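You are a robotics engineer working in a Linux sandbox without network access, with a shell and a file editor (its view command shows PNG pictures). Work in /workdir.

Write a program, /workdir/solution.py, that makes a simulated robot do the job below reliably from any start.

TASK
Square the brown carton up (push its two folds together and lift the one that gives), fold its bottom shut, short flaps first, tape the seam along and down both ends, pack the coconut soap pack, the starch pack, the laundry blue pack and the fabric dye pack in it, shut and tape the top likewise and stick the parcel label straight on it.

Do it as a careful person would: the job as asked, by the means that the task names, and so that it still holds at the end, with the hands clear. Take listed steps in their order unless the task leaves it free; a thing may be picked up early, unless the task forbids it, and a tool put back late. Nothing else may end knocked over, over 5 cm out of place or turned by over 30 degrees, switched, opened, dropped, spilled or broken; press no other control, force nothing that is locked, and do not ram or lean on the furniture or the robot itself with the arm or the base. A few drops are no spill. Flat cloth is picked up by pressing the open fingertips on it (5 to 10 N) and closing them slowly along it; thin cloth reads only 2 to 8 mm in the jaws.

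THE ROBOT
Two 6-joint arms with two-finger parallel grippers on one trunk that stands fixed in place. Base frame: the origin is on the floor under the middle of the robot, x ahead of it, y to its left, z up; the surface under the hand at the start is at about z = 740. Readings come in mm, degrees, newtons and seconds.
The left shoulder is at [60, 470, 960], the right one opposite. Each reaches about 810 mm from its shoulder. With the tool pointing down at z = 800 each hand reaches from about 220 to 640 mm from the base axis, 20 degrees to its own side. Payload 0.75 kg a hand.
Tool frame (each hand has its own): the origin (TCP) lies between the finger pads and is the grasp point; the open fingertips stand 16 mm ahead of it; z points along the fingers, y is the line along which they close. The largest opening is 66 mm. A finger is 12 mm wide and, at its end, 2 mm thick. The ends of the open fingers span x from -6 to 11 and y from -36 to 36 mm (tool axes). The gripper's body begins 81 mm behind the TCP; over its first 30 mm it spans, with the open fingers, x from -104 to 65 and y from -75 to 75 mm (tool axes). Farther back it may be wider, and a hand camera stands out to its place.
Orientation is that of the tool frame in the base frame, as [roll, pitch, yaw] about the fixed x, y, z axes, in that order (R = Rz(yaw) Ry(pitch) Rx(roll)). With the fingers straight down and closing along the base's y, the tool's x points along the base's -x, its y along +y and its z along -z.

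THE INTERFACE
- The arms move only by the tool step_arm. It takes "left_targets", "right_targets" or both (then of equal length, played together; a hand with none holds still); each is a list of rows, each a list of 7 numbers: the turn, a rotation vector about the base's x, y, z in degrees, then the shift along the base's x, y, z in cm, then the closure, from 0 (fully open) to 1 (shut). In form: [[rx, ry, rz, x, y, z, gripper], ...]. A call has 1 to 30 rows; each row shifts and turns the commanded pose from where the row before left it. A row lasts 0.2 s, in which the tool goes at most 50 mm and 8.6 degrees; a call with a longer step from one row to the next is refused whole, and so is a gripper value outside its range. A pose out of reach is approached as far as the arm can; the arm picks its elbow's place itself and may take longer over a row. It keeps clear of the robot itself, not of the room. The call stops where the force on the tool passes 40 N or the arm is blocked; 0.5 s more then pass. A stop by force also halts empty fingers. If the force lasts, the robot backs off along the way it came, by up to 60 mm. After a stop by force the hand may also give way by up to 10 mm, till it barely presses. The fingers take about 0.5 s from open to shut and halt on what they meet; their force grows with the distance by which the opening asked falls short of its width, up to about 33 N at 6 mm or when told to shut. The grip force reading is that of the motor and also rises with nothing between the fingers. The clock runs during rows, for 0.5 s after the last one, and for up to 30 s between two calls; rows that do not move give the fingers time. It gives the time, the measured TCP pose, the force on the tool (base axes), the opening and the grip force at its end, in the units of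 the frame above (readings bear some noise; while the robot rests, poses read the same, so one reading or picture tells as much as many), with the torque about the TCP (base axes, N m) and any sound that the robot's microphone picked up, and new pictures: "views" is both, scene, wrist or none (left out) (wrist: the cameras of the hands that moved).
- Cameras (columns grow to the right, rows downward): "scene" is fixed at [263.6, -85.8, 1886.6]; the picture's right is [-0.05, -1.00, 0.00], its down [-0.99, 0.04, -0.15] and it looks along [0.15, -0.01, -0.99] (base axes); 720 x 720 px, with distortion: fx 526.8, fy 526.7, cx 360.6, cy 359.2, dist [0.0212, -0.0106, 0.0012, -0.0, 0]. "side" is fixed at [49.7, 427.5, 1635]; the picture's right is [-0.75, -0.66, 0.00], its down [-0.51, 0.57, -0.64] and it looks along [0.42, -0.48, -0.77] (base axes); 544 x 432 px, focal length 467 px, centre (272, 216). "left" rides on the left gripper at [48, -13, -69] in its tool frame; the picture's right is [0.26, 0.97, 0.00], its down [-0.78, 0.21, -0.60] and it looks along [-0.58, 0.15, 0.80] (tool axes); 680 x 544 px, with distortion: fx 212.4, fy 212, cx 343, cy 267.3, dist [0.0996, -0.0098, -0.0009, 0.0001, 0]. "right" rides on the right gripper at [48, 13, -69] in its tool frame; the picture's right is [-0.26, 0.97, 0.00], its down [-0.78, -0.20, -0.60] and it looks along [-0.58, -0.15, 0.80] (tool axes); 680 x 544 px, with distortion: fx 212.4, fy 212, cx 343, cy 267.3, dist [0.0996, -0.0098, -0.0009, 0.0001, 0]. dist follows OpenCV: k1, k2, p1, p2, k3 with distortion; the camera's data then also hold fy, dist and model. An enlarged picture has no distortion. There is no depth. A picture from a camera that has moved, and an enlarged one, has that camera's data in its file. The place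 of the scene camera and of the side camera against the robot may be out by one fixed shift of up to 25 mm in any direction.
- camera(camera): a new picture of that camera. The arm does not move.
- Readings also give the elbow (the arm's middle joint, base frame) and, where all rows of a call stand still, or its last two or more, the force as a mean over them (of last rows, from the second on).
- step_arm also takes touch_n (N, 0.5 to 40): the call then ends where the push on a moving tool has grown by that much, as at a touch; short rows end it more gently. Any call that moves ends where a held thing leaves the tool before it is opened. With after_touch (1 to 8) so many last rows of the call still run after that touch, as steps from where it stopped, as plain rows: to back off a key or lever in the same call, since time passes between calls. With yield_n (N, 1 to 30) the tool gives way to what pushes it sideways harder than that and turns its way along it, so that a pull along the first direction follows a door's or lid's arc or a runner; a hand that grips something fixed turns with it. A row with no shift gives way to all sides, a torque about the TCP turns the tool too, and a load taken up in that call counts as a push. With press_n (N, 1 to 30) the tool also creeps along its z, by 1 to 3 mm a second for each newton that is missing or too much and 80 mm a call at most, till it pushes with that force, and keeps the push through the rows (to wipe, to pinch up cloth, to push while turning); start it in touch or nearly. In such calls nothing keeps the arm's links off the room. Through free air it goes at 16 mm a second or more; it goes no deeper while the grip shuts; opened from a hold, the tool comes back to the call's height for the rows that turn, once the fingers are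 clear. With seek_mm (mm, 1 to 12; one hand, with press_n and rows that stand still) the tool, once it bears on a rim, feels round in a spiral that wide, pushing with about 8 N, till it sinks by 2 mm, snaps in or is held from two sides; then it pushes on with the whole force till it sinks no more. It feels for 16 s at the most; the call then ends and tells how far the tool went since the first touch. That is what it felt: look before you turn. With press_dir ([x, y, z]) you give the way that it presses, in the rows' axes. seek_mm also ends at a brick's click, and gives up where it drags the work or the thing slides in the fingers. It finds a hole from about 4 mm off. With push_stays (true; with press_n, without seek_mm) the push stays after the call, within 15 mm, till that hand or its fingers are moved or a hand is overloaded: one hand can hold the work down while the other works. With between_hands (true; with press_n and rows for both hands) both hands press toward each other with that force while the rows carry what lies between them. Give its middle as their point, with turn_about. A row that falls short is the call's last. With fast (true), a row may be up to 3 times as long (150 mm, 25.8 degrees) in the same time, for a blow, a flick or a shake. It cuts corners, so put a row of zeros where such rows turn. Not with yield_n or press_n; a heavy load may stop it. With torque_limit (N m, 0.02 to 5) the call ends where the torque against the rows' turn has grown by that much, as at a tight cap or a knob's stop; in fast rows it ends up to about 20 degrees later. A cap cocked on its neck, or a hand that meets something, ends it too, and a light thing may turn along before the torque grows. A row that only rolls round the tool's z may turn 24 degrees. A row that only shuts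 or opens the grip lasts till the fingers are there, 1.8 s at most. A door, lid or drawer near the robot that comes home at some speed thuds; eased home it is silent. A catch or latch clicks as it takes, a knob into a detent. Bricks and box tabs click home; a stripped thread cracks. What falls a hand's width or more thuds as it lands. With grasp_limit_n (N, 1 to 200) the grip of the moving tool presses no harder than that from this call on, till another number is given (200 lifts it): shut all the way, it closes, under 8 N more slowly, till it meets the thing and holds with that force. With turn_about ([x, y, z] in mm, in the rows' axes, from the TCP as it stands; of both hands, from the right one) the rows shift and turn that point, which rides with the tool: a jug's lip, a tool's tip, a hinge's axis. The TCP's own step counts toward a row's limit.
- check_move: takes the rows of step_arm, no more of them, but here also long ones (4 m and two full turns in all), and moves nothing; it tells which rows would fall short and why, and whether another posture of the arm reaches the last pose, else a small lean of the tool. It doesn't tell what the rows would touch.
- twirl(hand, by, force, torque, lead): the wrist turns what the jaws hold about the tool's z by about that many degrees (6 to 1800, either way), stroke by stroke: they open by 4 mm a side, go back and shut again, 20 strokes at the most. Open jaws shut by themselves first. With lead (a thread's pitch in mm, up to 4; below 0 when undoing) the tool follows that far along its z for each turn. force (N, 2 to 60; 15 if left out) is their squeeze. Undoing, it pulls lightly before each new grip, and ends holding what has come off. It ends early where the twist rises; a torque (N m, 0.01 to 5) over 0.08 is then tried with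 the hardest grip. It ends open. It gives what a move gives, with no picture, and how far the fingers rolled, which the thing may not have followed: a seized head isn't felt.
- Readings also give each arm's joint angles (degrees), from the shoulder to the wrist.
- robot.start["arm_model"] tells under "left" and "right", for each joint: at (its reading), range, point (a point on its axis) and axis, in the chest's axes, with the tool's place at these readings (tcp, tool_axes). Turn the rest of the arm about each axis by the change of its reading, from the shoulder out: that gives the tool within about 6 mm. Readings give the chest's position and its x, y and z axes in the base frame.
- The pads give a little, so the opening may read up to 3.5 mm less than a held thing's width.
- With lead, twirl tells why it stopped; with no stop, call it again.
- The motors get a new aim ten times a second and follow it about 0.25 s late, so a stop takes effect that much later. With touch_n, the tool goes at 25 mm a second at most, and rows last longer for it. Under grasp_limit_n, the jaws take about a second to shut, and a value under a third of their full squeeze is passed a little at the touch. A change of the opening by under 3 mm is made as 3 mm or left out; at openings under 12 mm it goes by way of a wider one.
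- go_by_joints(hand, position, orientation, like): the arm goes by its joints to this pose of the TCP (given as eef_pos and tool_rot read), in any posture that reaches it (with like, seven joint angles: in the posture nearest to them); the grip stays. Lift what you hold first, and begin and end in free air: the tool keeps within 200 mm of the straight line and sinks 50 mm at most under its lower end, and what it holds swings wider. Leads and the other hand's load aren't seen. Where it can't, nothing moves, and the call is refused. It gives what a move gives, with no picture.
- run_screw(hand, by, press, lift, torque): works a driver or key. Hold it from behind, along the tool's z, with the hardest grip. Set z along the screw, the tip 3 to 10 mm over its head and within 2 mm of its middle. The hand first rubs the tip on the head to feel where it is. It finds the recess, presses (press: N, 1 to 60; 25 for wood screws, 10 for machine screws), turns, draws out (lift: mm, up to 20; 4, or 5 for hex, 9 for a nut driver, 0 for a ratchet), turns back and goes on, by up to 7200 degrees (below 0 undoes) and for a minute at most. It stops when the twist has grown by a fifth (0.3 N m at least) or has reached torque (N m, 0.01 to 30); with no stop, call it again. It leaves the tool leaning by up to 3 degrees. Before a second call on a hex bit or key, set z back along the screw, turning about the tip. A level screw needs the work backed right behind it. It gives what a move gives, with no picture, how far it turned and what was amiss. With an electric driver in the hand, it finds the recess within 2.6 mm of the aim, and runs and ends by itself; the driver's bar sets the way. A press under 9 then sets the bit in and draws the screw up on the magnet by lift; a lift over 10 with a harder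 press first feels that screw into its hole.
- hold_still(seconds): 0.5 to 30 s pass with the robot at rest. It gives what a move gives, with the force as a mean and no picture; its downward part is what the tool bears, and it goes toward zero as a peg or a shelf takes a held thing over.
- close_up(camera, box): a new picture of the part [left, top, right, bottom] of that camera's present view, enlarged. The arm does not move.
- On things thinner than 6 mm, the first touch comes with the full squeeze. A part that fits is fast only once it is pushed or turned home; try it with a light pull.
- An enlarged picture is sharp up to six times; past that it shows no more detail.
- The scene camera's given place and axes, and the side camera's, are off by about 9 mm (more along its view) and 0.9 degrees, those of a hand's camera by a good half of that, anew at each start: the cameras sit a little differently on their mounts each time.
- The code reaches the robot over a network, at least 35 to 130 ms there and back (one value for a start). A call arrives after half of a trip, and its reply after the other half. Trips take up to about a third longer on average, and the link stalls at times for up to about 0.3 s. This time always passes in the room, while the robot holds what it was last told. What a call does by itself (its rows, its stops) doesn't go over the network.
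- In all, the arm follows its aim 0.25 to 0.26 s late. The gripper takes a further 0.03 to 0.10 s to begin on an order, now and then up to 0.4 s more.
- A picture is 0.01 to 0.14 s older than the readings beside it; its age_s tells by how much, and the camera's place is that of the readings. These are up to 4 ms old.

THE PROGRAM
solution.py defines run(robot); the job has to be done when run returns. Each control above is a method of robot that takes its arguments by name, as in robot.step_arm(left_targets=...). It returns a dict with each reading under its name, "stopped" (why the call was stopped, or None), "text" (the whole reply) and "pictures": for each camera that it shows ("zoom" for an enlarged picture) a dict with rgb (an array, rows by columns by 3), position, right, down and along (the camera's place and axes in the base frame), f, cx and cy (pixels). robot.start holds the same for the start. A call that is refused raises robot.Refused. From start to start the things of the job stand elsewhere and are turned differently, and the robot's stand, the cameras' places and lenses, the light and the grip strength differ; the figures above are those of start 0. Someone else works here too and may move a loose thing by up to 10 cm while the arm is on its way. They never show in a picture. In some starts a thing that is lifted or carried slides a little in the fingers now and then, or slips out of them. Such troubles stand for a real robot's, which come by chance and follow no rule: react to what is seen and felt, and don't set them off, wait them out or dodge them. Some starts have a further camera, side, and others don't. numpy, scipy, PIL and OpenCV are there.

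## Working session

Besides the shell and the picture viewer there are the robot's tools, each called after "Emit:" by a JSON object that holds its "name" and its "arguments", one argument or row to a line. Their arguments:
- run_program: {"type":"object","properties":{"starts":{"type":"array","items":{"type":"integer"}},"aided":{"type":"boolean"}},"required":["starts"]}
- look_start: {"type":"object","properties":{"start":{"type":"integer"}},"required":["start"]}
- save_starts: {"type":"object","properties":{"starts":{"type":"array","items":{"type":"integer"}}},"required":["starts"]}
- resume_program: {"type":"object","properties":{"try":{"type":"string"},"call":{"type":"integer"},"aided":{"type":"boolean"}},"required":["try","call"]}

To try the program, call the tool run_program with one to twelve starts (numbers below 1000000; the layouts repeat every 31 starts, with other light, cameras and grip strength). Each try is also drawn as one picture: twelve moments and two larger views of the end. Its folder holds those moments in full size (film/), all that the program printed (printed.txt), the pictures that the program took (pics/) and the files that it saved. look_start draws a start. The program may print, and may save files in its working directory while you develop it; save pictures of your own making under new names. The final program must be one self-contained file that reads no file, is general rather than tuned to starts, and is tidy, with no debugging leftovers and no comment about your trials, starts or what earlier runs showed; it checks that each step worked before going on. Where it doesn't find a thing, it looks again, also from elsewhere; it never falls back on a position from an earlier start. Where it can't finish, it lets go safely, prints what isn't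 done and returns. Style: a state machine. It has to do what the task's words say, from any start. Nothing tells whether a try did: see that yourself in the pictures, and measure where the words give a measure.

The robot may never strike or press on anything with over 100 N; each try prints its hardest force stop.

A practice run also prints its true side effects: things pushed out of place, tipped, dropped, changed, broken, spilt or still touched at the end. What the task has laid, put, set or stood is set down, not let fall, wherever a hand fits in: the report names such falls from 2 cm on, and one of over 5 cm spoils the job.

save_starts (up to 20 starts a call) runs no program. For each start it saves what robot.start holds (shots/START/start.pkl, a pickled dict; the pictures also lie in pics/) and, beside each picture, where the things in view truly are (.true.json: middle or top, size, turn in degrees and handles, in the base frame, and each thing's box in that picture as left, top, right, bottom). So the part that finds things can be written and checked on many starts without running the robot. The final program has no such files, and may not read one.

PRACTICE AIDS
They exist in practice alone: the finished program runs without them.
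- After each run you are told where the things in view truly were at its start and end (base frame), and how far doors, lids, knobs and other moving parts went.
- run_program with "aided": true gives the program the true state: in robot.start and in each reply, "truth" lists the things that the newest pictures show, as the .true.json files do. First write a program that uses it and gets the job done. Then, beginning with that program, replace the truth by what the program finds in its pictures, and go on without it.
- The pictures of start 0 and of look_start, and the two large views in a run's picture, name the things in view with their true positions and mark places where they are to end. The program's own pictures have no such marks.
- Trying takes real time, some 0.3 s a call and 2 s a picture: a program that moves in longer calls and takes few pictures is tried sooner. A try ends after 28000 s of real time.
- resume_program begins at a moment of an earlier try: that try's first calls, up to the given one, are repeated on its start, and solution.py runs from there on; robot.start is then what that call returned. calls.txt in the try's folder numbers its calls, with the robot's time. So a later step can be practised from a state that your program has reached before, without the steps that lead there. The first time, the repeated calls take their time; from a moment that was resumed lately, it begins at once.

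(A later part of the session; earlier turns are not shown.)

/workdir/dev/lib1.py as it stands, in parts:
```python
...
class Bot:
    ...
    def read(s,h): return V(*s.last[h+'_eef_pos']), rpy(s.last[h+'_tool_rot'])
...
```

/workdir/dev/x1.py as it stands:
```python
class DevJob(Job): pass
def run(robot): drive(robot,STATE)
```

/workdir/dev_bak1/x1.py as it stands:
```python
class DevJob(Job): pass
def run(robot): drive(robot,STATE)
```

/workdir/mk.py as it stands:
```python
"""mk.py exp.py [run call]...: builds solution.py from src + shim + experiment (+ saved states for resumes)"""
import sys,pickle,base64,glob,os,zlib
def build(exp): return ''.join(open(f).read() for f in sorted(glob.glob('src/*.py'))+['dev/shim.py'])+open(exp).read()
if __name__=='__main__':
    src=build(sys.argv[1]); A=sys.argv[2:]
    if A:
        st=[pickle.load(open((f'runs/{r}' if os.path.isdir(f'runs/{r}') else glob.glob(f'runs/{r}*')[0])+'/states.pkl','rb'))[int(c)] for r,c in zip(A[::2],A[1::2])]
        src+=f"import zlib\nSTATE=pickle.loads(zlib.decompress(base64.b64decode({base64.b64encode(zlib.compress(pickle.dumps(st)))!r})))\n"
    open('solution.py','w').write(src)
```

```bash
cd /workdir; cut -c1-170 runs/073_start73/log.txt | tail -n +14
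```

```text
#85 a47 K[-5. 1.] -0 z742 tilt0 | r rad 148 out -3 n -34 | l rad -0 out 4 n -37 e[-8. -1. 1.][2. 1. -1.]
#87 a59 K[-5. 1.] -0 z743 tilt1 | r rad 149 out -3 n -35 | l rad -0 out 5 n -37 e[-9. -1. 1.][0. 1. 2.]
#89 a66 K[-5. 1.] -0 z743 tilt1 | r rad 150 out -4 n -34 | l rad 1 out 4 n -37 e[-9. -1. 1.][-1. 2. 4.]
#91 a78 K[-5. 1.] -0 z749 tilt4 | r rad 151 out 5 n -35 | l rad 14 out 7 n -37 e[-8. -0. -0.][-2. 1. 6.]
#93 a90 K[-4. 1.] -0 z757 tilt8 | r rad 152 out 15 n -35 | l rad 29 out 3 n -36 e[-5. 0. -1.][-3. 1. 8.]
#95 a92 K[-5. 1.] -0 z742 tilt0 | r rad 154 out -4 n -35 | l rad 48 out 6 n -36 e[-4. 0. -0.][-3. 1. 9.]
#97 a97 K[-5. 1.] -0 z742 tilt0 | r rad 155 out -4 n -34 | l rad 62 out 6 n -36 e[-4. 0. 1.][-4. 1. 11.]
#99 a90 K[24. 3.] -0 z742 tilt0 | r rad 153 out -5 n -35 | l rad 55 out 6 n -39 e[-15. -1. -5.][-3. 3. 11.]
#101 a89 K[70. 5.] -0 z742 tilt0 | r rad 154 out -5 n -37 | l rad 55 out 6 n -38 e[-16. 1. -4.][-3. 2. 11.]
#103 a98 K[70. 4.] 1 z742 tilt0 | r rad 153 out -3 n -38 | l rad 91 out 23 n -38 e[-0. -1. -4.][-8. 2. 16.]
#105 a100 K[70. 4.] 1 z742 tilt0 | r rad 153 out -4 n -38 | l rad 152 out 50 n -36 e[-0. -0. -3.][-8. 3. 16.]
#107 a102 K[70. 4.] 1 z742 tilt0 | r rad 154 out -4 n -37 | l rad 216 out 72 n -36 e[-1. -1. -2.][-9. 3. 18.]
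#109 a103 K[70. 4.] 1 z742 tilt0 | r rad 155 out -4 n -37 | l rad 245 out 78 n -36 e[-1. -1. 1.][-9. 3. 18.]
#111 a113 K[70. 4.] 1 z742 tilt0 | r rad 155 out -3 n -38 | l rad 255 out 36 n -36 e[-1. -1. 2.][-8. 2. 18.]
#113 a134 K[94. 3.] 1 z742 tilt0 | r rad 157 out -1 n -37 | l rad 267 out -40 n -35 e[-1. -1. 2.][-3. 1. 5.]
#115 a135 K[82. 5.] 1 z742 tilt0 | r rad 157 out -0 n -37 | l rad 257 out -56 n -37 e[-1. -1. 2.][-4. 3. 16.]
#118 a130 K[87. 3.] 1 z742 tilt0 | r rad 146 out 1 n -36 | l rad 265 out -30 n -35 e[-2. -1. 1.][-2. 2. -1.]
#120 a116 K[87. 3.] 1 z742 tilt0 | r rad 142 out -0 n -36 | l rad 264 out 36 n -35 e[-2. -1. 1.][-1. 3. -0.]
#122 a103 K[87. 3.] 1 z742 tilt0 | r rad 139 out -1 n -37 | l rad 248 out 97 n -35 e[-2. -0. 1.][-1. 2. -1.]
#124 a91 K[87. 3.] 1 z742 tilt0 | r rad 168 out -16 n -38 | l rad 223 out 146 n -35 e[-2. -1. 1.][-1. 2. -1.]
#125 r p[336 -177 966] e[2 0 2] F[9 9 1] g13
 see#129 carton [460 -39] -120 [90] s0.96 d0.2 err [-0.1 -0.3] 0.1 | bW90 lW90 rW90
== stand_up @129 t196
== end @129 t196
UNDONE ['fold the bottom shut', 'tape the bottom', 'pack the coconut soap pack', 'pack the starch pack', 'pack the laundry blue pack', 'pack the fabric dye pack', 'fold t
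 T bW90 lW90 rW90 ('c', [455, -38, 742], -120.0, 0) ('gun', [504, -292, 769], 14.0, 0)
```

```bash
cd /workdir; python3 mk.py dev/x1.py; (time timeout 560 python3 dev/fake.py 15) 2>&1 | tail -8 | cut -c1-200
```

```text
 see#495 label [397 9] -27 s1.00 d0.2 
== end @495 t895
UNDONE []
cpu 28.977617740631104

real	0m29.635s
user	0m29.953s
sys	0m0.405s
```

```bash
cd /workdir; cat src/b_vision.py src/c_eyes.py | cut -c1-170
```

```text
# ------------------------------------------------------------------ pictures

Colour = namedtuple("Colour", "hues plain full")
Colour.__doc__ = "A colour's range of hues, and how strongly a bare background and the colour itself show it."
BROWN, BLUE, WHITE = Colour((14, 42), 0.06, 0.2), Colour((195, 245), 0.03, 0.15), Colour(None, 0.5, 0.9)
GREEN, YELLOW, RED = Colour((100, 165), 0.03, 0.11), Colour((39.5, 70), 0.04, 0.17), Colour((-30, 12), 0.03, 0.15)
CORNERS = np.array([(a, b, c) for a in (0, 1) for b in (0, 1) for c in (0, 1)], float)
Edges = namedtuple("Edges", "view ends share target normal scale tried")
Edges.__doc__ = "Points of an outline (each between two vertices of a model) and where a picture shows them."
Fit = namedtuple("Fit", "values doubt support edges")
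Fit.__doc__ = "The fitted values, their uncertainty, the share of the outline in view that agrees (nan if hidden), and the edges."


def cuboid(corner, a, b, c):
    return corner + CORNERS @ np.array([a, b, c])


def cylinder(centre, axes_, radius, half):
    a = np.arange(0, 360, 15)
    rim = centre + radius * (np.outer(cos(a), axes_[:, 0]) + np.outer(sin(a), axes_[:, 1]))
    return np.concatenate([rim + axes_[:, 2] * half, rim - axes_[:, 2] * half])


def sample(image, pixels):
    """The image's values at an array (rows by columns by 2) of pixel positions; zero outside it."""
    return cv2.remap(image, pixels.astype(np.float32), None, cv2.INTER_LINEAR)


class View:
    """A picture, the place of its camera and which of its pixels the arms leave free."""

    def __init__(self, camera, picture, position, axes_):
        self.camera, self.position, self.axes = camera, position, axes_
        self.rgb = cv2.GaussianBlur(picture["rgb"].astype(np.float32), (0, 0), 0.7)
        self.focal, self.centre = vec(picture["f"], picture.get("fy", picture["f"])), vec(picture["cx"], picture["cy"])
        self.distortion = picture.get("dist", np.zeros(5))
        self.free = np.pad(np.ones(np.subtract(self.rgb.shape[:2], 4), np.float32), 2)
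        self.grey, self.maps = vec(150, 150, 150), {}

    def rays(self, points):
        """The points on the plane one unit ahead of the camera, and their depths."""
        c = (points - self.position) @ self.axes
        return c[..., :2] / np.maximum(c[..., 2:], 1.0), c[..., 2]

    def project(self, points):
        xy = self.rays(points)[0]
        xy = xy * np.minimum(1, 2.4 / (np.linalg.norm(xy, axis=-1, keepdims=True) + 1e-9))
        k1, k2, p1, p2, k3 = self.distortion
        x, y = xy[..., 0], xy[..., 1]
        r = x * x + y * y
        radial = 1 + r * (k1 + r * (k2 + r * k3))
        bent = (x * radial + 2 * p1 * x * y + p2 * (r + 2 * x * x), y * radial + p1 * (r + 2 * y * y) + 2 * p2 * x * y)
        return np.stack(bent, -1) * self.focal + self.centre - 0.5

    def hide(self, vertices):
        """Marks the pixels behind a convex body as not free."""
        points = (vertices[:, None] + (vertices - vertices[:, None]) * vec(0, 0.25, 0.5)[:, None, None, None]).reshape(-1, 3)
        points = points[self.rays(points)[1] > 4]
        if len(points) > 2:
            cv2.fillConvexPoly(self.free, cv2.convexHull(self.project(points).astype(np.int32)), 0.0)

    def table_grey(self):
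        """The commonest of the greyer colours in the table's plane."""
        grid = np.stack(np.meshgrid(np.arange(290, 640, 8.0), np.arange(-600, 500, 8.0), [TABLE]), -1)[:, :, 0]
        pixels = self.project(grid)
        colours = sample(self.rgb, pixels)[sample(self.free, pixels) > 0.99] + 8
        chroma = np.log(colours / colours.mean(1, keepdims=True))
        middle = ZERO
        for share in (40, 40, 30):
            off = np.linalg.norm(chroma - middle, axis=1)
            middle = np.median(chroma[off <= np.percentile(off, share)], 0)
        colours = colours[off <= np.percentile(off, share)]
        return np.median(colours, 0) - 8

    def map(self, colour):
        """How much of the colour each pixel has, and that as a share of the pixel's brightness."""
        if colour not in self.maps:
            rgb = self.rgb / self.grey.astype(np.float32)
            most, least = rgb.max(2), rgb.min(2)
            if colour.hues:
                off = np.abs(wrap(cv2.cvtColor(rgb, cv2.COLOR_RGB2HSV)[..., 0] - sum(colour.hues) / 2))
                amount = (most - least) * np.clip((np.ptp(colour.hues) / 2 - off) / 4 + 0.5, 0, 1).astype(np.float32)
                self.maps[colour] = amount, amount / (most + least + 0.15)
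            else:
                self.maps[colour] = (least / np.percentile(least, 99.5),) * 2
        return self.maps[colour]

    def evidence(self, colour, points):
        """For a grid of points: 1 where they have the colour, -1 where they lack it, 0 where they aren't seen."""
        pixels = self.project(points)
        share = (sample(self.map(colour)[1], pixels) - colour.plain) / (colour.full - colour.plain)
        return (2 * np.clip(share, 0, 1) - 1) * sample(self.free, pixels) * (self.rays(points)[1] > 10)

    def outline(self, parts, colour, spacing):
        """Points on the joint outline of a model's parts of one colour, as pairs of vertices and shares between them."""
        vertices = np.concatenate([part for _, part in parts])
        flat, depth = self.rays(vertices)
        hulls, first = [], 0
        for tint, part in parts:
            own = np.arange(first, first + len(part))
            first += len(part)
            if depth[own].min() > 10:
                hulls.append((tint, own[cv2.convexHull(flat[own].astype(np.float32), returnPoints=False)[:, 0]]))
        rows = []
        for index, (tint, hull) in enumerate(hulls):
            for a, b in zip(hull, np.roll(hull, -1)):
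                count = int(round(np.linalg.norm(vertices[a] - vertices[b]) / spacing)) if tint == colour else 0
                rows += [(index, a, b, (k + 0.5) / count) for k in range(count)]
        rows = np.array(rows).reshape(-1, 4)
        owner, ends, share = rows[:, 0], rows[:, 1:3].astype(int), rows[:, 3:]
        points, depth = self.rays(between(vertices, ends, share))
        along = flat[ends[:, 1]] - flat[ends[:, 0]]
        out = along[:, ::-1] * [1, -1] / (np.linalg.norm(along, axis=1) * depth + 1e-9)[:, None]
        keep = np.ones(len(rows), bool)
        for index, (tint, hull) in enumerate(hulls):
            sides = flat[np.roll(hull, -1)] - flat[hull]
            if tint in (colour, None):
                for beyond in (0.7, 4):
                    d = (points + out * beyond)[:, None] - flat[hull]
                    keep &= (owner == index) | (sides[:, 0] * d[..., 1] - sides[:, 1] * d[..., 0] < 0).any(1)
        return ends[keep], share[keep]

    def edges(self, parts, colour, reach, spacing):
        """Looks across a model's outline, up to reach mm each way, for the step from the colour to the background."""
        vertices = np.concatenate([part for _, part in parts])
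        ends, share = self.outline(parts, colour, spacing)
        points = between(vertices, ends, share)
        pixels = self.project(points)
        along = self.project(between(vertices, ends, share + 0.01)) - pixels
        normal = along[:, ::-1] * [1, -1] / (np.linalg.norm(along, axis=1, keepdims=True) + 1e-9)
        scale = self.rays(points)[1] / self.focal[0]
        keep = np.zeros(len(points), bool)
        if len(points):
            keep = sample(self.free, np.stack([pixels - normal * 3, pixels + normal * 3])).min(0) > 0.99
        if not keep.any():
            return Edges(self, ends[keep], share[keep], pixels[keep], normal[keep], scale[keep], 0)
        ends, share, pixels, normal, scale = (a[keep] for a in (ends, share, pixels, normal, scale))
        half = int(3 * np.clip(2 / np.median(scale), 2, 5))
        far = int(3 * min(70, max(2.5, reach / np.median(scale))))
        steps = np.arange(-far - half, far + half + 1) / 3
        lines = pixels[:, None] + steps[:, None] * normal[:, None]
        amount, ratio = (sample(image, lines) for image in self.map(colour))
        slope = np.sign(np.arange(half, -half - 1, -1))[None] / half
        drop = cv2.filter2D(amount, -1, slope)[:, half:-half]
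        contrast = (ratio[:, :-2 * half] - ratio[:, 2 * half:]) / (colour.full - colour.plain)
        free = sample(self.free, lines)
        drop *= (contrast > 0.4) & (free[:, :-2 * half] > 0.99) & (free[:, 2 * half:] > 0.99)
        best = (drop * (1 - 0.4 * np.abs(steps[half:-half]) * 3 / far)).argmax(1)
        found = (drop[np.arange(len(best)), best] > 0) & (best > 0) & (best < 2 * far)
        near = np.abs(np.arange(2 * far + 1) - best[:, None]) <= half
        weight = np.maximum(drop - 0.7 * drop[np.arange(len(best)), best][:, None], 0) * near + 1e-9 * near
        target = pixels + normal * (weight @ steps[half:-half] / weight.sum(1))[:, None]
        return Edges(self, ends[found], share[found], target[found], normal[found], scale[found], len(found))


def between(vertices, ends, share):
    return vertices[ends[:, 0]] * (1 - share) + vertices[ends[:, 1]] * share


def misfit(edges, parts):
    """How far, in mm, a model's outline lies outside the edges that were seen."""
    vertices = np.concatenate([part for _, part in parts])
    return np.concatenate([((e.view.project(between(vertices, e.ends, e.share)) - e.target) * e.normal).sum(1) * e.scale
                           for e in edges])


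def fit(views, model, guess, spread, reaches=(24, 14, 8, 5, 4), spacing=6):
    """Fits a model, which gives convex (colour, vertices) parts for some values, to its outline in the views."""
    guess, spread = np.array(guess, float), np.array(spread, float)
    values = guess.copy()
    for reach in reaches:
        parts = model(values)
        edges = [view.edges(parts, colour, reach, spacing) for view in views for colour in {c for c, _ in parts if c}]
        errors = misfit(edges, parts)
        if len(errors) < 12:
            return Fit(values, spread, 0.0 if sum(e.tried for e in edges) > 20 else np.nan, edges)
        slopes = np.stack([misfit(edges, model(values + step)) - errors for step in np.diag(spread * 0.01)], 1) * 100
        step, trust = np.zeros(len(values)), 1 / (reach / 2.5) ** 2
        for width in np.linspace(reach / 2, reach / 4, 6):
            weighted = slopes.T * trust / (1 + ((errors + slopes @ step) / width) ** 2) ** 2
            variance = np.linalg.inv(weighted @ slopes + np.eye(len(values)))
            step = -variance @ (weighted @ errors + (values - guess) / spread)
        values = values + step * spread
    good = np.sum(np.abs(misfit(edges, model(values))) < 3)
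    return Fit(values, np.sqrt(np.diag(variance)) * spread, good / max(sum(e.tried for e in edges), 30), edges)


def search(views, model, near, reach, turns, height, cell=3.0, gaps=1):
    """For each of turns, the place within reach of near where a model's shadow best covers its colours; the best first."""
    radius = max(np.linalg.norm((part - near.centre)[:, :2], axis=1).max() for _, part in model(near)) + 80
    half = (np.ceil((np.array(reach) + radius) / cell) * np.ones(2)).astype(int)
    grid = near.at(z=height) + cell * np.stack(np.meshgrid(*[np.arange(-k, k + 1) for k in half], [0], indexing="ij"), -1)[:, :, 0]
    size = int(np.ceil(radius / cell))
    colours = {colour for colour, _ in model(near) if colour}
    filler = cv2.getStructuringElement(cv2.MORPH_ELLIPSE, (int(gaps / cell) | 1,) * 2)
    evidence = {(view, colour): cv2.morphologyEx(view.evidence(colour, grid), cv2.MORPH_CLOSE, filler)
                for view in views for colour in colours}
    found = []
    for turned in turns:
        parts, score, area = model(near.moved(turned=turned)), 0, 0
        for (view, colour), seen in evidence.items():
            shadow = np.zeros((2 * size + 1,) * 2, np.float32)
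            for tint, part in parts:
                rays = part - view.position
                cast = view.position + rays * ((TABLE + height - view.position[2]) / np.minimum(rays[:, 2:], -20))
                cells = ((cast - near.centre)[:, 1::-1] / cell + size) * 8
                if tint == colour:
                    cv2.fillConvexPoly(shadow, cv2.convexHull(cells.astype(np.int32)), 1.0, shift=3)
            ring = cv2.dilate(shadow, np.ones((9, 9))) - shadow
            score = score + cv2.matchTemplate(seen, shadow - ring, cv2.TM_CCORR)
            area += shadow.sum() + ring.sum()
        i, j = np.unravel_index(score.argmax(), score.shape)
        found.append((score[i, j] / area, Place(*grid[i + size, j + size, :2], near.heading + turned)))
    return [place for _, place in sorted(found, key=lambda pair: -pair[0])]


# ------------------------------------------------------------------ the things

LENGTH, WIDTH, CARD, FLAP = 220.0, 150.0, 3.5, 76.5     # the carton between its creases, its card, a flap
LONG_WALL, SHORT_WALL = 101.0, 93.0                     # the walls' heights
END_WALL = LENGTH / 2 + CARD                            # its outer face, from the carton's middle
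FLAT = 2.0                                              # the angle between the walls of the flat carton
MIDDLE = {"bottom": 127.0, "top": 52.3}                 # of the walls above the table, with that face up
GUN_ROLL, GUN_ROLLER, GUN_HEIGHT = vec(129.5, 27.3, 0), vec(235, -33, 0), 29.3
PACKS = {"coconut soap pack": ((95, 52, 36), GREEN), "starch pack": ((90, 50, 34), YELLOW),
         "laundry blue pack": ((70, 46, 30), BLUE), "fabric dye pack": ((80, 48, 28), RED)}
TRAY, TRAY_FLOOR = (265, 190, 10), 4.5
LABEL, LABEL_BITE = (114.0, 76.0), 12.0                 # and how far in from its end it is pinched
FEEDER, FEEDER_AHEAD = (120, 118, 75), 27.0             # and how far its middle is beyond the label's

Thing = namedtuple("Thing", "name model usual spread height gaps doubt", defaults=(1, 1.2))
Thing.__doc__ = """What to look for: model(place, shape) gives its parts, and shape lies within about spread of usual.

Its colour shows at about height, with gaps up to that wide; a sighting may leave its place in that much doubt."""


class Sighting(namedtuple("Sighting", "thing place shape doubt support")):
    """Where a thing was seen, how uncertain that is, and the share of its outline in view that agrees."""

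    def sure(self):
        return self.support > 0.55 and self.doubt < self.thing.doubt


def carton(origin, frame, skew, upper=(0, 0, 0, 0), lower=0):
    """The carton's walls and flaps; origin is the middle of a long wall's inner face, the frame's z the tube's axis."""
    u, n, w = frame.T
    across = (u * cos(skew) + n * sin(skew)) * WIDTH
    hinges = [origin - u * LENGTH / 2, origin + u * LENGTH / 2, origin + u * LENGTH / 2 + across, origin - u * LENGTH / 2 + across]
    parts = []
    for a, b, height, angle in zip(hinges, hinges[1:] + hinges[:1], (LONG_WALL, SHORT_WALL) * 2, upper):
        along = unit(b - a)
        inward = n * (along @ u) - u * (along @ n)
        parts.append(cuboid(a - w * height / 2, b - a, w * height, -inward * CARD))
        for end, fold in ((w, angle), (-w, lower)):
            reach, normal = end * cos(fold) + inward * sin(fold), end * sin(fold) - inward * cos(fold)
            root = a + along * 2.5 + end * height / 2 - (inward + normal) * CARD / 2
            parts.append(cuboid(root, b - a - along * 5, reach * FLAP, normal * CARD))
    return [(BROWN, part) for part in parts]


def lying_carton(K, skew, lift=0.0, tilt=ZERO):
    return carton(K.at(z=CARD + lift), turn(tilt) @ np.stack([K.u, Z, K.n], 1), skew)


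def standing_carton(K, face, skew, flaps):
    """The flaps' angles go round from the long one on the -n side."""
    origin = K.at(-cos(skew) * WIDTH / 2, -sin(skew) * WIDTH / 2, MIDDLE[face])
    return carton(origin, yaw(K.heading), skew, flaps, 90 if face == "top" else 0)


def tape_gun(origin, frame):
    """Its handle, roll and hub; origin is in the handle, the frame's x runs to the nose and its z along the roll's axis."""
    handle = cuboid(origin + frame @ vec(-58, -9.7, -14.5), *(frame * [127, 19.4, 29]).T)
    middle = origin + frame @ GUN_ROLL
    return [(BLUE, handle), (BROWN, cylinder(middle, frame, 53.4, 24.6)),
            (BLUE, cylinder(middle + frame[:, 2] * 24.4, frame, 36.8, 0.1))]


def upright_box(P, size, foot, colour):
    return [(colour, cuboid(P.at(-size[0] / 2, -size[1] / 2, foot), P.u * size[0], P.n * size[1], Z * size[2]))]


def lying(skew, spread=10):
    return Thing("carton", lambda K, shape: lying_carton(K, *shape), [skew], [spread], 10 + 75 * sin(skew))


def standing(face, short, long, spread=6):
    """The carton with that face up and its upper flaps folded in by about these angles."""
    loose = face == "bottom" and short < 45
    return Thing("carton", lambda K, shape: standing_carton(K, face, shape[0], shape[1:]),
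                 [90, long, short, long, short], [6 if loose else 1.5, *[spread] * 4], MIDDLE[face] + 20)


def lying_pack(name):
    size, colour = PACKS[name]
    return Thing(name, lambda P, shape: upright_box(P, np.subtract(size, [2.5, 1.5, 0]), TRAY_FLOOR, colour), [], [], size[2], 45)


def held_label(height, slope):
    """The label hanging from fingertips at that height; its shape is its slope and its bank."""
    def model(P, shape):
        along, across, normal = (yaw(P.heading) @ pitch(shape[0]) @ turn(X * shape[1])).T
        corner = P.at(z=height) - along * LABEL_BITE - across * LABEL[1] / 2
        return [(WHITE, cuboid(corner, along * LABEL[0], across * LABEL[1], normal * 0.2))]

    return Thing("label", model, [slope, 0], [6, 8], height - 40, doubt=2.5)


def flat_label(height):
    return Thing("label", lambda P, shape: upright_box(P, (*LABEL, 0.2), height, WHITE), [], [], height)


LYING_GUN = Thing("tape gun", lambda G, shape: tape_gun(G.at(z=GUN_HEIGHT), yaw(G.heading)), [], [], 45)


def arm_parts(arm, q, opening):
    """Convex bodies that cover an arm: its fingers, then its hand, links and load."""
    elbow, wrist, R, _ = links(arm.hand, q + arm.offset)
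    elbow, wrist = elbow + arm.shift, wrist + arm.shift
    tcp = wrist + R[:, 2] * HAND
    rims = [(-10, 15, 6, 20), (-20, 24, 30, -30), (-30, 34, 46, -81)]
    fingers = [tcp + np.array([(x, side * (opening / 2 + y), z) for back, front, thick, z in rims
                               for x in (back, front) for y in (-3, thick)]) @ R.T for side in (1, -1)]
    ball = np.concatenate([np.eye(3), -np.eye(3), (CORNERS - 0.5) * 1.2]) * 58
    return fingers, [tcp + HULL @ R.T * 1.12, np.concatenate([wrist + ball, elbow + ball]),
                     np.concatenate([elbow + ball, SHOULDER[arm.hand] + ball]),
                     np.concatenate([wrist + ball, tcp - R[:, 2] * 130 + ball]), *[tcp + part @ R.T for part in arm.load]]


def axes_of(picture):
    return Rotation.from_matrix(np.stack([picture["right"], picture["down"], picture["along"]], 1)).as_matrix()


class Eyes:
    """The cameras, their calibration against the arms, and the finding of things."""

    def __init__(self, body):
        self.body = body
        pictures = body.reading["pictures"]
        self.scene = pictures["scene"]
        self.scene_error = np.zeros(6)
        self.lenses, self.greys = {}, {}
        for hand in HANDS:
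            R = Rotation.from_euler("xyz", body.reading[hand + "_tool_rot"], degrees=True).as_matrix()
            self.lenses[hand] = R.T @ (pictures[hand]["position"] - body.reading[hand + "_eef_pos"]), R.T @ axes_of(pictures[hand])
        self.greys = {camera: self.view(camera, pictures[camera]).table_grey() for camera in ("scene", *HANDS)}
        self.overview = self.view("scene", self.scene)

    def camera_place(self, camera, q):
        if camera == "scene":
            return self.scene["position"] + self.scene_error[3:], turn(self.scene_error[:3]) @ axes_of(self.scene)
        arm, (position, axes_) = self.body.arms[camera], self.lenses[camera]
        p, R = forward(camera, q + arm.offset)
        return p + arm.shift + R @ (position + arm.mount[3:]), R @ turn(arm.mount[:3]) @ axes_

    def view(self, camera, picture):
        body = self.body
        q = None if camera == "scene" else body.joints(camera)
        view = View(camera, picture, *self.camera_place(camera, q))
        view.joints = q
        loaded = camera in HANDS and body.arms[camera].weight      # then the load is in front of the other arm
        for hand in [camera] if loaded else HANDS:
            fingers, rest = arm_parts(body.arms[hand], body.joints(hand), body.opening(hand))
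            for part in fingers + (rest[1:3] if hand == camera else rest):
                view.hide(part)
        view.grey = self.greys.get(camera, view.grey)
        return view

    def look(self, cameras, target, extent):
        """New views; that of the scene camera is enlarged to show extent mm round the target."""
        views = []
        for camera in cameras:
            if camera == "scene":
                size = np.array(self.overview.rgb.shape[1::-1])
                half = min(self.scene["f"] * extent / np.linalg.norm(target - self.overview.position), size.min() / 2)
                middle = np.clip(self.overview.project(target), half, size - half)
                reply = self.body.call("close_up", camera=camera, box=[int(v) for v in (*middle - half, *middle + half)])
                views.append(self.view(camera, reply["pictures"]["zoom"]))
            else:
                views.append(self.view(camera, self.body.call("camera", camera=camera)["pictures"][camera]))
        return views

    def refine(self, views, thing, place, shape, reaches=(24, 14, 8, 5, 4)):
        found = fit(views, lambda x: thing.model(Place(*x[:3]), x[3:]), [*place.centre[:2], place.heading, *shape],
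                    [30, 30, 12, *thing.spread], reaches, 6 if thing.name == "carton" else 3)
        return Sighting(thing, Place(*found.values[:3]), found.values[3:], found.doubt[:3].max(), found.support)

    def locate(self, views, things, near, reach, turns):
        """The best sighting of one of these things within reach of near and turned from it by about one of turns."""
        sightings = []
        for thing in things:
            places = search(views, lambda P: thing.model(P, thing.usual), near, reach, turns, thing.height, gaps=thing.gaps)
            while places:
                sightings.append(self.refine(views, thing, places[0], thing.usual))
                if sightings[-1].support > 0.85 and sightings[-1].sure():
                    return sightings[-1]
                places = [P for P in places if abs(wrap(P.heading - places[0].heading, 180)) > 30]
        return max(sightings, key=lambda sighting: np.nan_to_num(sighting.support))

    def gun_in_hand(self, before):
        """The gun's handle and axes in the right tool's frame, where its axes were before; None if it isn't there."""
        p, R = self.body.pose("right")
        tcp, views = p - R @ self.body.arms["right"].point, self.look(["right"], p, 0)

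        def held(along, up, swung, prised=0, rolled=0, aside=0):
            """It slides and swings between the pads; the other ways to move are the jaws' give, which doesn't last."""
            frame = pitch(swung) @ before @ yaw(prised) @ turn(X * rolled)
            return frame @ (vec(along, aside, up) - GUN_GRIP), frame

        def model(values):
            handle, frame = held(*values)
            return tape_gun(tcp + R @ handle, R @ frame)

        found = fit(views, model, np.zeros(6), [8, 8, 6, 3, 1.5, 1], (24, 16, 10, 6, 4, 3), 3)
        return held(*found.values[:3]) if found.support > 0.5 else None

    def bare_seam(self, K, height):
        """Whether the gap between the shut flaps shows anywhere as a dark line."""
        view = self.look(["scene"], K.at(z=height), 150)[0]
        pixels = view.project(K.placed(np.moveaxis(np.mgrid[-102:102, -24:25, height:height + 1], 0, -1)[:, :, 0]))
        light = sample(view.rgb, pixels).sum(2).reshape(17, 12, -1).mean(1)
        dip = 1 - light / np.maximum(cv2.morphologyEx(light, cv2.MORPH_CLOSE, np.ones((1, 11))), 1)
        clear = sample(view.free, pixels).reshape(17, -1).min(1) > 0.99
        return (dip[clear, 8:-8] > 0.1).any()

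    def taped(self, view, K, end, height):
        """Whether tape shows on an end wall at that height, by its colour against the bare card on either side."""
        across, up = np.meshgrid(np.arange(-56, 57, 2.0), height + np.arange(-4, 5, 2.0))
        pixels = view.project(K.placed(np.stack([np.full_like(up, end * END_WALL), across, up], -1)))
        colours = np.log(sample(view.rgb, pixels) + 8)
        left, strip, right = (np.median(colours[np.abs(across - middle) <= 12], 0) for middle in (-44, 0, 44))
        return np.linalg.norm(strip - (left + right) / 2) > 0.08

    def sight_flat(self, view, K, close=False):
        """The flat carton's edges in one picture, close to K or wherever the camera's error puts them; None if unclear."""
        if not close:
            K = search([view], lambda K: lying_carton(K, FLAT), K, 70, range(-9, 10, 3), 10, 4)[0]
        found = fit([view], lambda x: lying_carton(Place(*x[:3]), FLAT, x[3], vec(*x[4:], 0)),
                    [*K.centre[:2], K.heading, 0, 0, 0], [30, 30, 6, 15, 4, 4], (30, 20, 12, 8, 5, 3)[2 * close:])
        return found.edges[0] if found.support > (0.6 if close else 0.7) else None

    def calibrate(self, K, views):
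        """Learns how the arms and cameras sit from the clearest views of the flat carton, then from all that agree."""
        edges = [e for e in (self.sight_flat(view, K) for view in views) if e]
        for least in (2, 5):
            cameras = [e.view.camera for e in edges]
            if "scene" not in cameras or min(map(cameras.count, HANDS)) < least:
                raise Trouble("the cameras did not see enough of the carton")
            left_over, K = self.adjust(K, views, edges)
            edges = [e for e in (self.sight_flat(view, K, True) for view in views) if e]
        if left_over > 1.2:
            raise Trouble("the cameras do not agree on the carton")
        self.overview = self.view("scene", self.scene)
        return K

    def adjust(self, K, views, edges):
        """Fits the arms' offsets and the cameras' places to the flat carton's edges; gives the misfit left, in mm."""
        arms = [self.body.arms[hand] for hand in HANDS]
        spread = vec(*[*[1.5] * 3, *[3] * 3, 10, 10, 3, *[0.5] * 3, *[3] * 3, 0.5] * 2, *[0.7] * 3, *[15] * 3, 0.5, 40, 40, 5)

        def errors(scaled):
            x = scaled * spread
            for arm, own in zip(arms, (x[:16], x[16:32])):
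                arm.offset, arm.shift, arm.mount = own[:6], own[6:9], own[9:15]
            self.scene_error = x[32:38]
            blur = {"left": x[15], "right": x[31], "scene": x[38]}
            for view in views:
                view.position, view.axes = self.camera_place(view.camera, view.joints)
            halo = np.concatenate([blur[e.view.camera] * e.scale for e in edges])
            return misfit(edges, lying_carton(K.moved(*x[39:]), FLAT)) + halo

        def residuals(scaled, width):
            off = errors(scaled)
            return np.concatenate([off / np.sqrt(1 + np.abs(off) / width) / 3, scaled])

        scaled = np.zeros(len(spread))
        for width in (100, 1):
            scaled = least_squares(residuals, scaled, args=(width,), max_nfev=12, ftol=1e-3).x
        return np.median(np.abs(errors(scaled))), K.moved(*(scaled * spread)[39:])
```

```bash
cd /workdir; cat src/*.py > solution.py; python3 -c "import ast;ast.parse(open('solution.py').read())"; rm -rf src_074; cp -r src src_074
```

```text
(no output)
```

Emit:
{"name": "run_program", "arguments": {
  "starts": [93,94,95,96,97,98,99,100,101,102,103,104]
}}

```text
start 93: the program ran to its end; ended at 557 s after 290 calls; force stops 0; side effects: none; picture: runs/074_start93/film.png
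truly, at the start (base frame, mm): brown carton middle [407.0, -59.0, 742.0], turned -99.0 degrees; coconut soap pack middle [347.0, 238.0, 762.0], turned 37.0 degrees; brown carton inside top [363.0, -53.0, 818.0], turned -99.0 degrees; starch pack middle [400.0, 168.0, 761.0], turned 37.0 degrees; laundry blue pack middle [449.0, 315.0, 759.0], turned 37.0 degrees; fabric dye pack middle [502.0, 245.0, 758.0], turned 37.0 degrees; parcel label middle [483.0, -575.0, 815.0], turned -115.0 degrees; goods tray middle [425.0, 241.0, 745.0], turned -53.0 degrees; brown carton left bottom flap middle [328.0, -12.0, 748.0], turned to 0.0 degrees (shut 90.0, open 0.0); brown carton left wall middle [412.0, -25.0, 748.0], turned to 2.0 degrees (shut 90.0, open 0.0); brown carton front bottom flap middle [319.0, -46.0, 742.0], turned to 0.0 degrees (shut 90.0, open 0.0); brown carton back bottom flap middle [296.0, -194.0, 751.0], turned to 0.0 degrees (shut 90.0, open 0.0); brown carton left top flap middle [496.0, -38.0, 748.0], turned to 0.0 degrees (shut 90.0, open 0.0); brown carton right bottom flap middle [295.0, -229.0, 744.0], turned to -0.0 degrees (shut 90.0, open 0.0); brown carton back wall middle [384.0, -208.0, 751.0], turned to 178.0 degrees (shut 90.0, open 0.0); brown carton front top flap middle [495.0, -73.0, 742.0], turned to 0.0 degrees (shut 90.0, open 0.0)
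truly, at the end (base frame, mm): brown carton middle [368.0, -114.0, 854.0], turned -121.0 degrees; coconut soap pack middle [347.0, 238.0, 762.0], turned 37.0 degrees; brown carton inside top [446.0, -72.0, 852.0], turned -121.0 degrees; starch pack middle [400.0, 168.0, 761.0], turned 37.0 degrees; laundry blue pack middle [449.0, 315.0, 759.0], turned 37.0 degrees; fabric dye pack middle [502.0, 245.0, 758.0], turned 37.0 degrees; parcel label middle [483.0, -575.0, 815.0], turned -115.0 degrees; blue tape gun middle [478.0, -412.0, 769.0], turned -5.0 degrees; brown carton left top flap middle [336.0, -3.0, 965.0], turned to 0.0 degrees (shut 90.0, open 0.0); brown carton back top flap middle [371.0, 63.0, 854.0], turned to 0.6 degrees (shut 90.0, open 0.0); brown carton front bottom flap middle [430.0, -108.0, 853.0], turned to 90.6 degrees (shut 90.0, open 0.0); brown carton left wall middle [408.0, -47.0, 965.0], turned to 90.8 degrees (shut 90.0, open 0.0); label feeder middle [506.0, -586.0, 777.0], turned -115.0 degrees; brown carton left bottom flap middle [444.0, -69.0, 928.0], turned to 97.3 degrees (shut 90.0, open 0.0); brown carton front top flap middle [292.0, -68.0, 854.0], turned to 0.2 degrees (shut 90.0, open 0.0); goods tray middle [425.0, 241.0, 745.0], turned -53.0 degrees
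truly, parts that move: brown carton left bottom flap turns from 90 (shut) to 0 (open) degrees: 0 at the start, 0 to 164.2 on the way, 97.3 at the end; brown carton left wall turns from 90 (shut) to 0 (open) degrees: 2 at the start, 2 to 135 on the way, 90.8 at the end; brown carton front bottom flap turns from 90 (shut) to 0 (open) degrees: 0 at the start, -1.5 to 90.8 on the way, 90.6 at the end; brown carton back bottom flap turns from 90 (shut) to 0 (open) degrees: 0 at the start, -7.1 to 90.9 on the way, 90.6 at the end; brown carton left top flap turns from 90 (shut) to 0 (open) degrees: 0 at the start, 0 to 0 on the way, 0 at the end; brown carton right bottom flap turns from 90 (shut) to 0 (open) degrees: -0 at the start, -0 to 157.3 on the way, 95.9 at the end; brown carton back wall turns from 90 (shut) to 0 (open) degrees: 178 at the start, 45 to 178 on the way, 89.2 at the end; brown carton front top flap turns from 90 (shut) to 0 (open) degrees: 0 at the start, 0 to 2 on the way, 0.2 at the end
check_turn: the carton did not turn over.
check_turn: the carton can't be made out.
check_turn: the carton can't be made out.
check_turn: the carton did not turn over.
check_turn: the carton can't be made out.
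check_turn: the carton can't be made out.
Not done: pack the coconut soap pack; pack the starch pack; pack the laundry blue pack; pack the fabric dye pack; fold the top shut; tape the top; stick the label on.

start 94: the program ran to its end; ended at 530 s after 272 calls; force stops 1, the hardest at 45 N; side effects: none; picture: runs/074_start94/film.png
truly, at the start (base frame, mm): brown carton middle [471.0, -69.0, 742.0], turned -98.0 degrees; coconut soap pack middle [592.0, 258.0, 762.0], turned -145.0 degrees; brown carton inside top [427.0, -63.0, 818.0], turned -98.0 degrees; starch pack middle [541.0, 330.0, 761.0], turned -145.0 degrees; laundry blue pack middle [487.0, 184.0, 759.0], turned -145.0 degrees; fabric dye pack middle [436.0, 256.0, 758.0], turned -145.0 degrees; parcel label middle [486.0, -620.0, 815.0], turned -89.0 degrees; brown carton left bottom flap middle [392.0, -22.0, 748.0], turned to 0.0 degrees (shut 90.0, open 0.0); brown carton front bottom flap middle [383.0, -56.0, 742.0], turned to 0.0 degrees (shut 90.0, open 0.0); brown carton back bottom flap middle [362.0, -205.0, 751.0], turned to 0.0 degrees (shut 90.0, open 0.0); brown carton left wall middle [476.0, -34.0, 748.0], turned to 2.0 degrees (shut 90.0, open 0.0); brown carton back wall middle [449.0, -217.0, 751.0], turned to 178.0 degrees (shut 90.0, open 0.0); goods tray middle [514.0, 257.0, 745.0], turned 125.0 degrees; brown carton left top flap middle [560.0, -46.0, 748.0], turned to 0.0 degrees (shut 90.0, open 0.0); brown carton back top flap middle [537.0, -230.0, 751.0], turned to 0.0 degrees (shut 90.0, open 0.0); brown carton front top flap middle [559.0, -82.0, 742.0], turned to 0.0 degrees (shut 90.0, open 0.0)
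truly, at the end (base frame, mm): brown carton middle [332.0, 31.0, 895.0], turned 18.0 degrees; coconut soap pack middle [592.0, 258.0, 762.0], turned -145.0 degrees; brown carton inside top [319.0, 74.0, 819.0], turned 18.0 degrees; starch pack middle [541.0, 330.0, 761.0], turned -145.0 degrees; laundry blue pack middle [487.0, 184.0, 759.0], turned -145.0 degrees; fabric dye pack middle [436.0, 256.0, 758.0], turned -145.0 degrees; parcel label middle [486.0, -620.0, 815.0], turned -89.0 degrees; blue tape gun middle [487.0, -407.0, 769.0], turned 16.0 degrees; brown carton front bottom flap middle [317.0, 79.0, 857.0], turned to 90.7 degrees (shut 90.0, open 0.0); brown carton front top flap middle [360.0, -53.0, 896.0], turned to -0.7 degrees (shut 90.0, open 0.0); brown carton right bottom flap middle [389.0, 94.0, 819.0], turned to 97.1 degrees (shut 90.0, open 0.0); brown carton left top flap middle [252.0, -84.0, 819.0], turned to 0.5 degrees (shut 90.0, open 0.0); brown carton right wall middle [438.0, 65.0, 818.0], turned to 90.6 degrees (shut 90.0, open 0.0); label feeder middle [512.0, -619.0, 777.0], turned -89.0 degrees; brown carton back bottom flap middle [315.0, 78.0, 780.0], turned to 90.8 degrees (shut 90.0, open 0.0); brown carton left bottom flap middle [248.0, 47.0, 818.0], turned to 98.9 degrees (shut 90.0, open 0.0)
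truly, parts that move: brown carton left bottom flap turns from 90 (shut) to 0 (open) degrees: 0 at the start, 0 to 164.1 on the way, 98.9 at the end; brown carton front bottom flap turns from 90 (shut) to 0 (open) degrees: 0 at the start, -1.5 to 90.9 on the way, 90.7 at the end; brown carton back bottom flap turns from 90 (shut) to 0 (open) degrees: 0 at the start, -7.3 to 90.9 on the way, 90.8 at the end; brown carton left wall turns from 90 (shut) to 0 (open) degrees: 2 at the start, 2 to 135 on the way, 90.6 at the end; brown carton back wall turns from 90 (shut) to 0 (open) degrees: 178 at the start, 45 to 178 on the way, 89.4 at the end; brown carton left top flap turns from 90 (shut) to 0 (open) degrees: 0 at the start, 0 to 0.5 on the way, 0.5 at the end; brown carton back top flap turns from 90 (shut) to 0 (open) degrees: 0 at the start, -2.2 to 10.2 on the way, 6.2 at the end; brown carton front top flap turns from 90 (shut) to 0 (open) degrees: 0 at the start, -2.8 to 4.7 on the way, -0.7 at the end
spread_flaps: stopped in row 16 (left hand): the force on the tool passed its limit at 45 N (the readings are from after the stop); the commanded pose is now the measured one.
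spread_flaps: a long flap did not stay spread.
spread_flaps: the right arm can't reach [359. -59. 952.].
spread_flaps: the carton can't be made out.
Not done: pack the coconut soap pack; pack the starch pack; pack the laundry blue pack; pack the fabric dye pack; fold the top shut; tape the top; stick the label on.

start 95: the program ran to its end; ended at 972 s after 479 calls; force stops 0; side effects: none; picture: runs/074_start95/film.png
truly, at the start (base frame, mm): brown carton middle [475.0, 11.0, 742.0], turned -94.0 degrees; coconut soap pack middle [490.0, 284.0, 762.0], turned 84.0 degrees; brown carton inside top [430.0, 14.0, 818.0], turned -94.0 degrees; starch pack middle [577.0, 275.0, 761.0], turned 84.0 degrees; laundry blue pack middle [503.0, 411.0, 759.0], turned 84.0 degrees; fabric dye pack middle [590.0, 402.0, 758.0], turned 84.0 degrees; parcel label middle [526.0, -507.0, 815.0], turned -119.0 degrees; brown carton back bottom flap middle [375.0, -133.0, 751.0], turned to 0.0 degrees (shut 90.0, open 0.0); brown carton front bottom flap middle [386.0, 17.0, 742.0], turned to 0.0 degrees (shut 90.0, open 0.0); brown carton left bottom flap middle [393.0, 52.0, 748.0], turned to 0.0 degrees (shut 90.0, open 0.0); brown carton back wall middle [464.0, -139.0, 751.0], turned to 178.0 degrees (shut 90.0, open 0.0); brown carton left wall middle [477.0, 46.0, 748.0], turned to 2.0 degrees (shut 90.0, open 0.0); goods tray middle [540.0, 343.0, 745.0], turned -6.0 degrees; brown carton back top flap middle [553.0, -145.0, 751.0], turned to 0.0 degrees (shut 90.0, open 0.0); brown carton front top flap middle [563.0, 4.0, 742.0], turned to 0.0 degrees (shut 90.0, open 0.0); brown carton left top flap middle [562.0, 40.0, 748.0], turned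 to 0.0 degrees (shut 90.0, open 0.0)
truly, at the end (base frame, mm): brown carton middle [330.0, -83.0, 792.0], turned 154.0 degrees; coconut soap pack middle [396.0, -72.0, 765.0], turned -22.0 degrees; brown carton inside top [363.0, -14.0, 748.0], turned 154.0 degrees; starch pack middle [426.0, -8.0, 764.0], turned 156.0 degrees; laundry blue pack middle [311.0, -21.0, 762.0], turned -26.0 degrees; fabric dye pack middle [335.0, 38.0, 761.0], turned -25.0 degrees; parcel label middle [371.0, 16.0, 845.0], turned -115.0 degrees; blue tape gun middle [491.0, -317.0, 769.0], turned -14.0 degrees; label feeder middle [549.0, -519.0, 777.0], turned -119.0 degrees; brown carton back top flap middle [381.0, 21.0, 843.0], turned to 90.3 degrees (shut 90.0, open 0.0); brown carton front top flap middle [346.0, -48.0, 843.0], turned to 90.3 degrees (shut 90.0, open 0.0); brown carton right top flap middle [297.0, 18.0, 839.0], turned to 90.3 degrees (shut 90.0, open 0.0); brown carton back wall middle [398.0, 55.0, 792.0], turned to 89.5 degrees (shut 90.0, open 0.0); brown carton left top flap middle [430.0, -45.0, 839.0], turned to 90.1 degrees (shut 90.0, open 0.0); goods tray middle [540.0, 343.0, 745.0], turned -6.0 degrees; brown carton right wall middle [263.0, 35.0, 792.0], turned to 90.5 degrees (shut 90.0, open 0.0)
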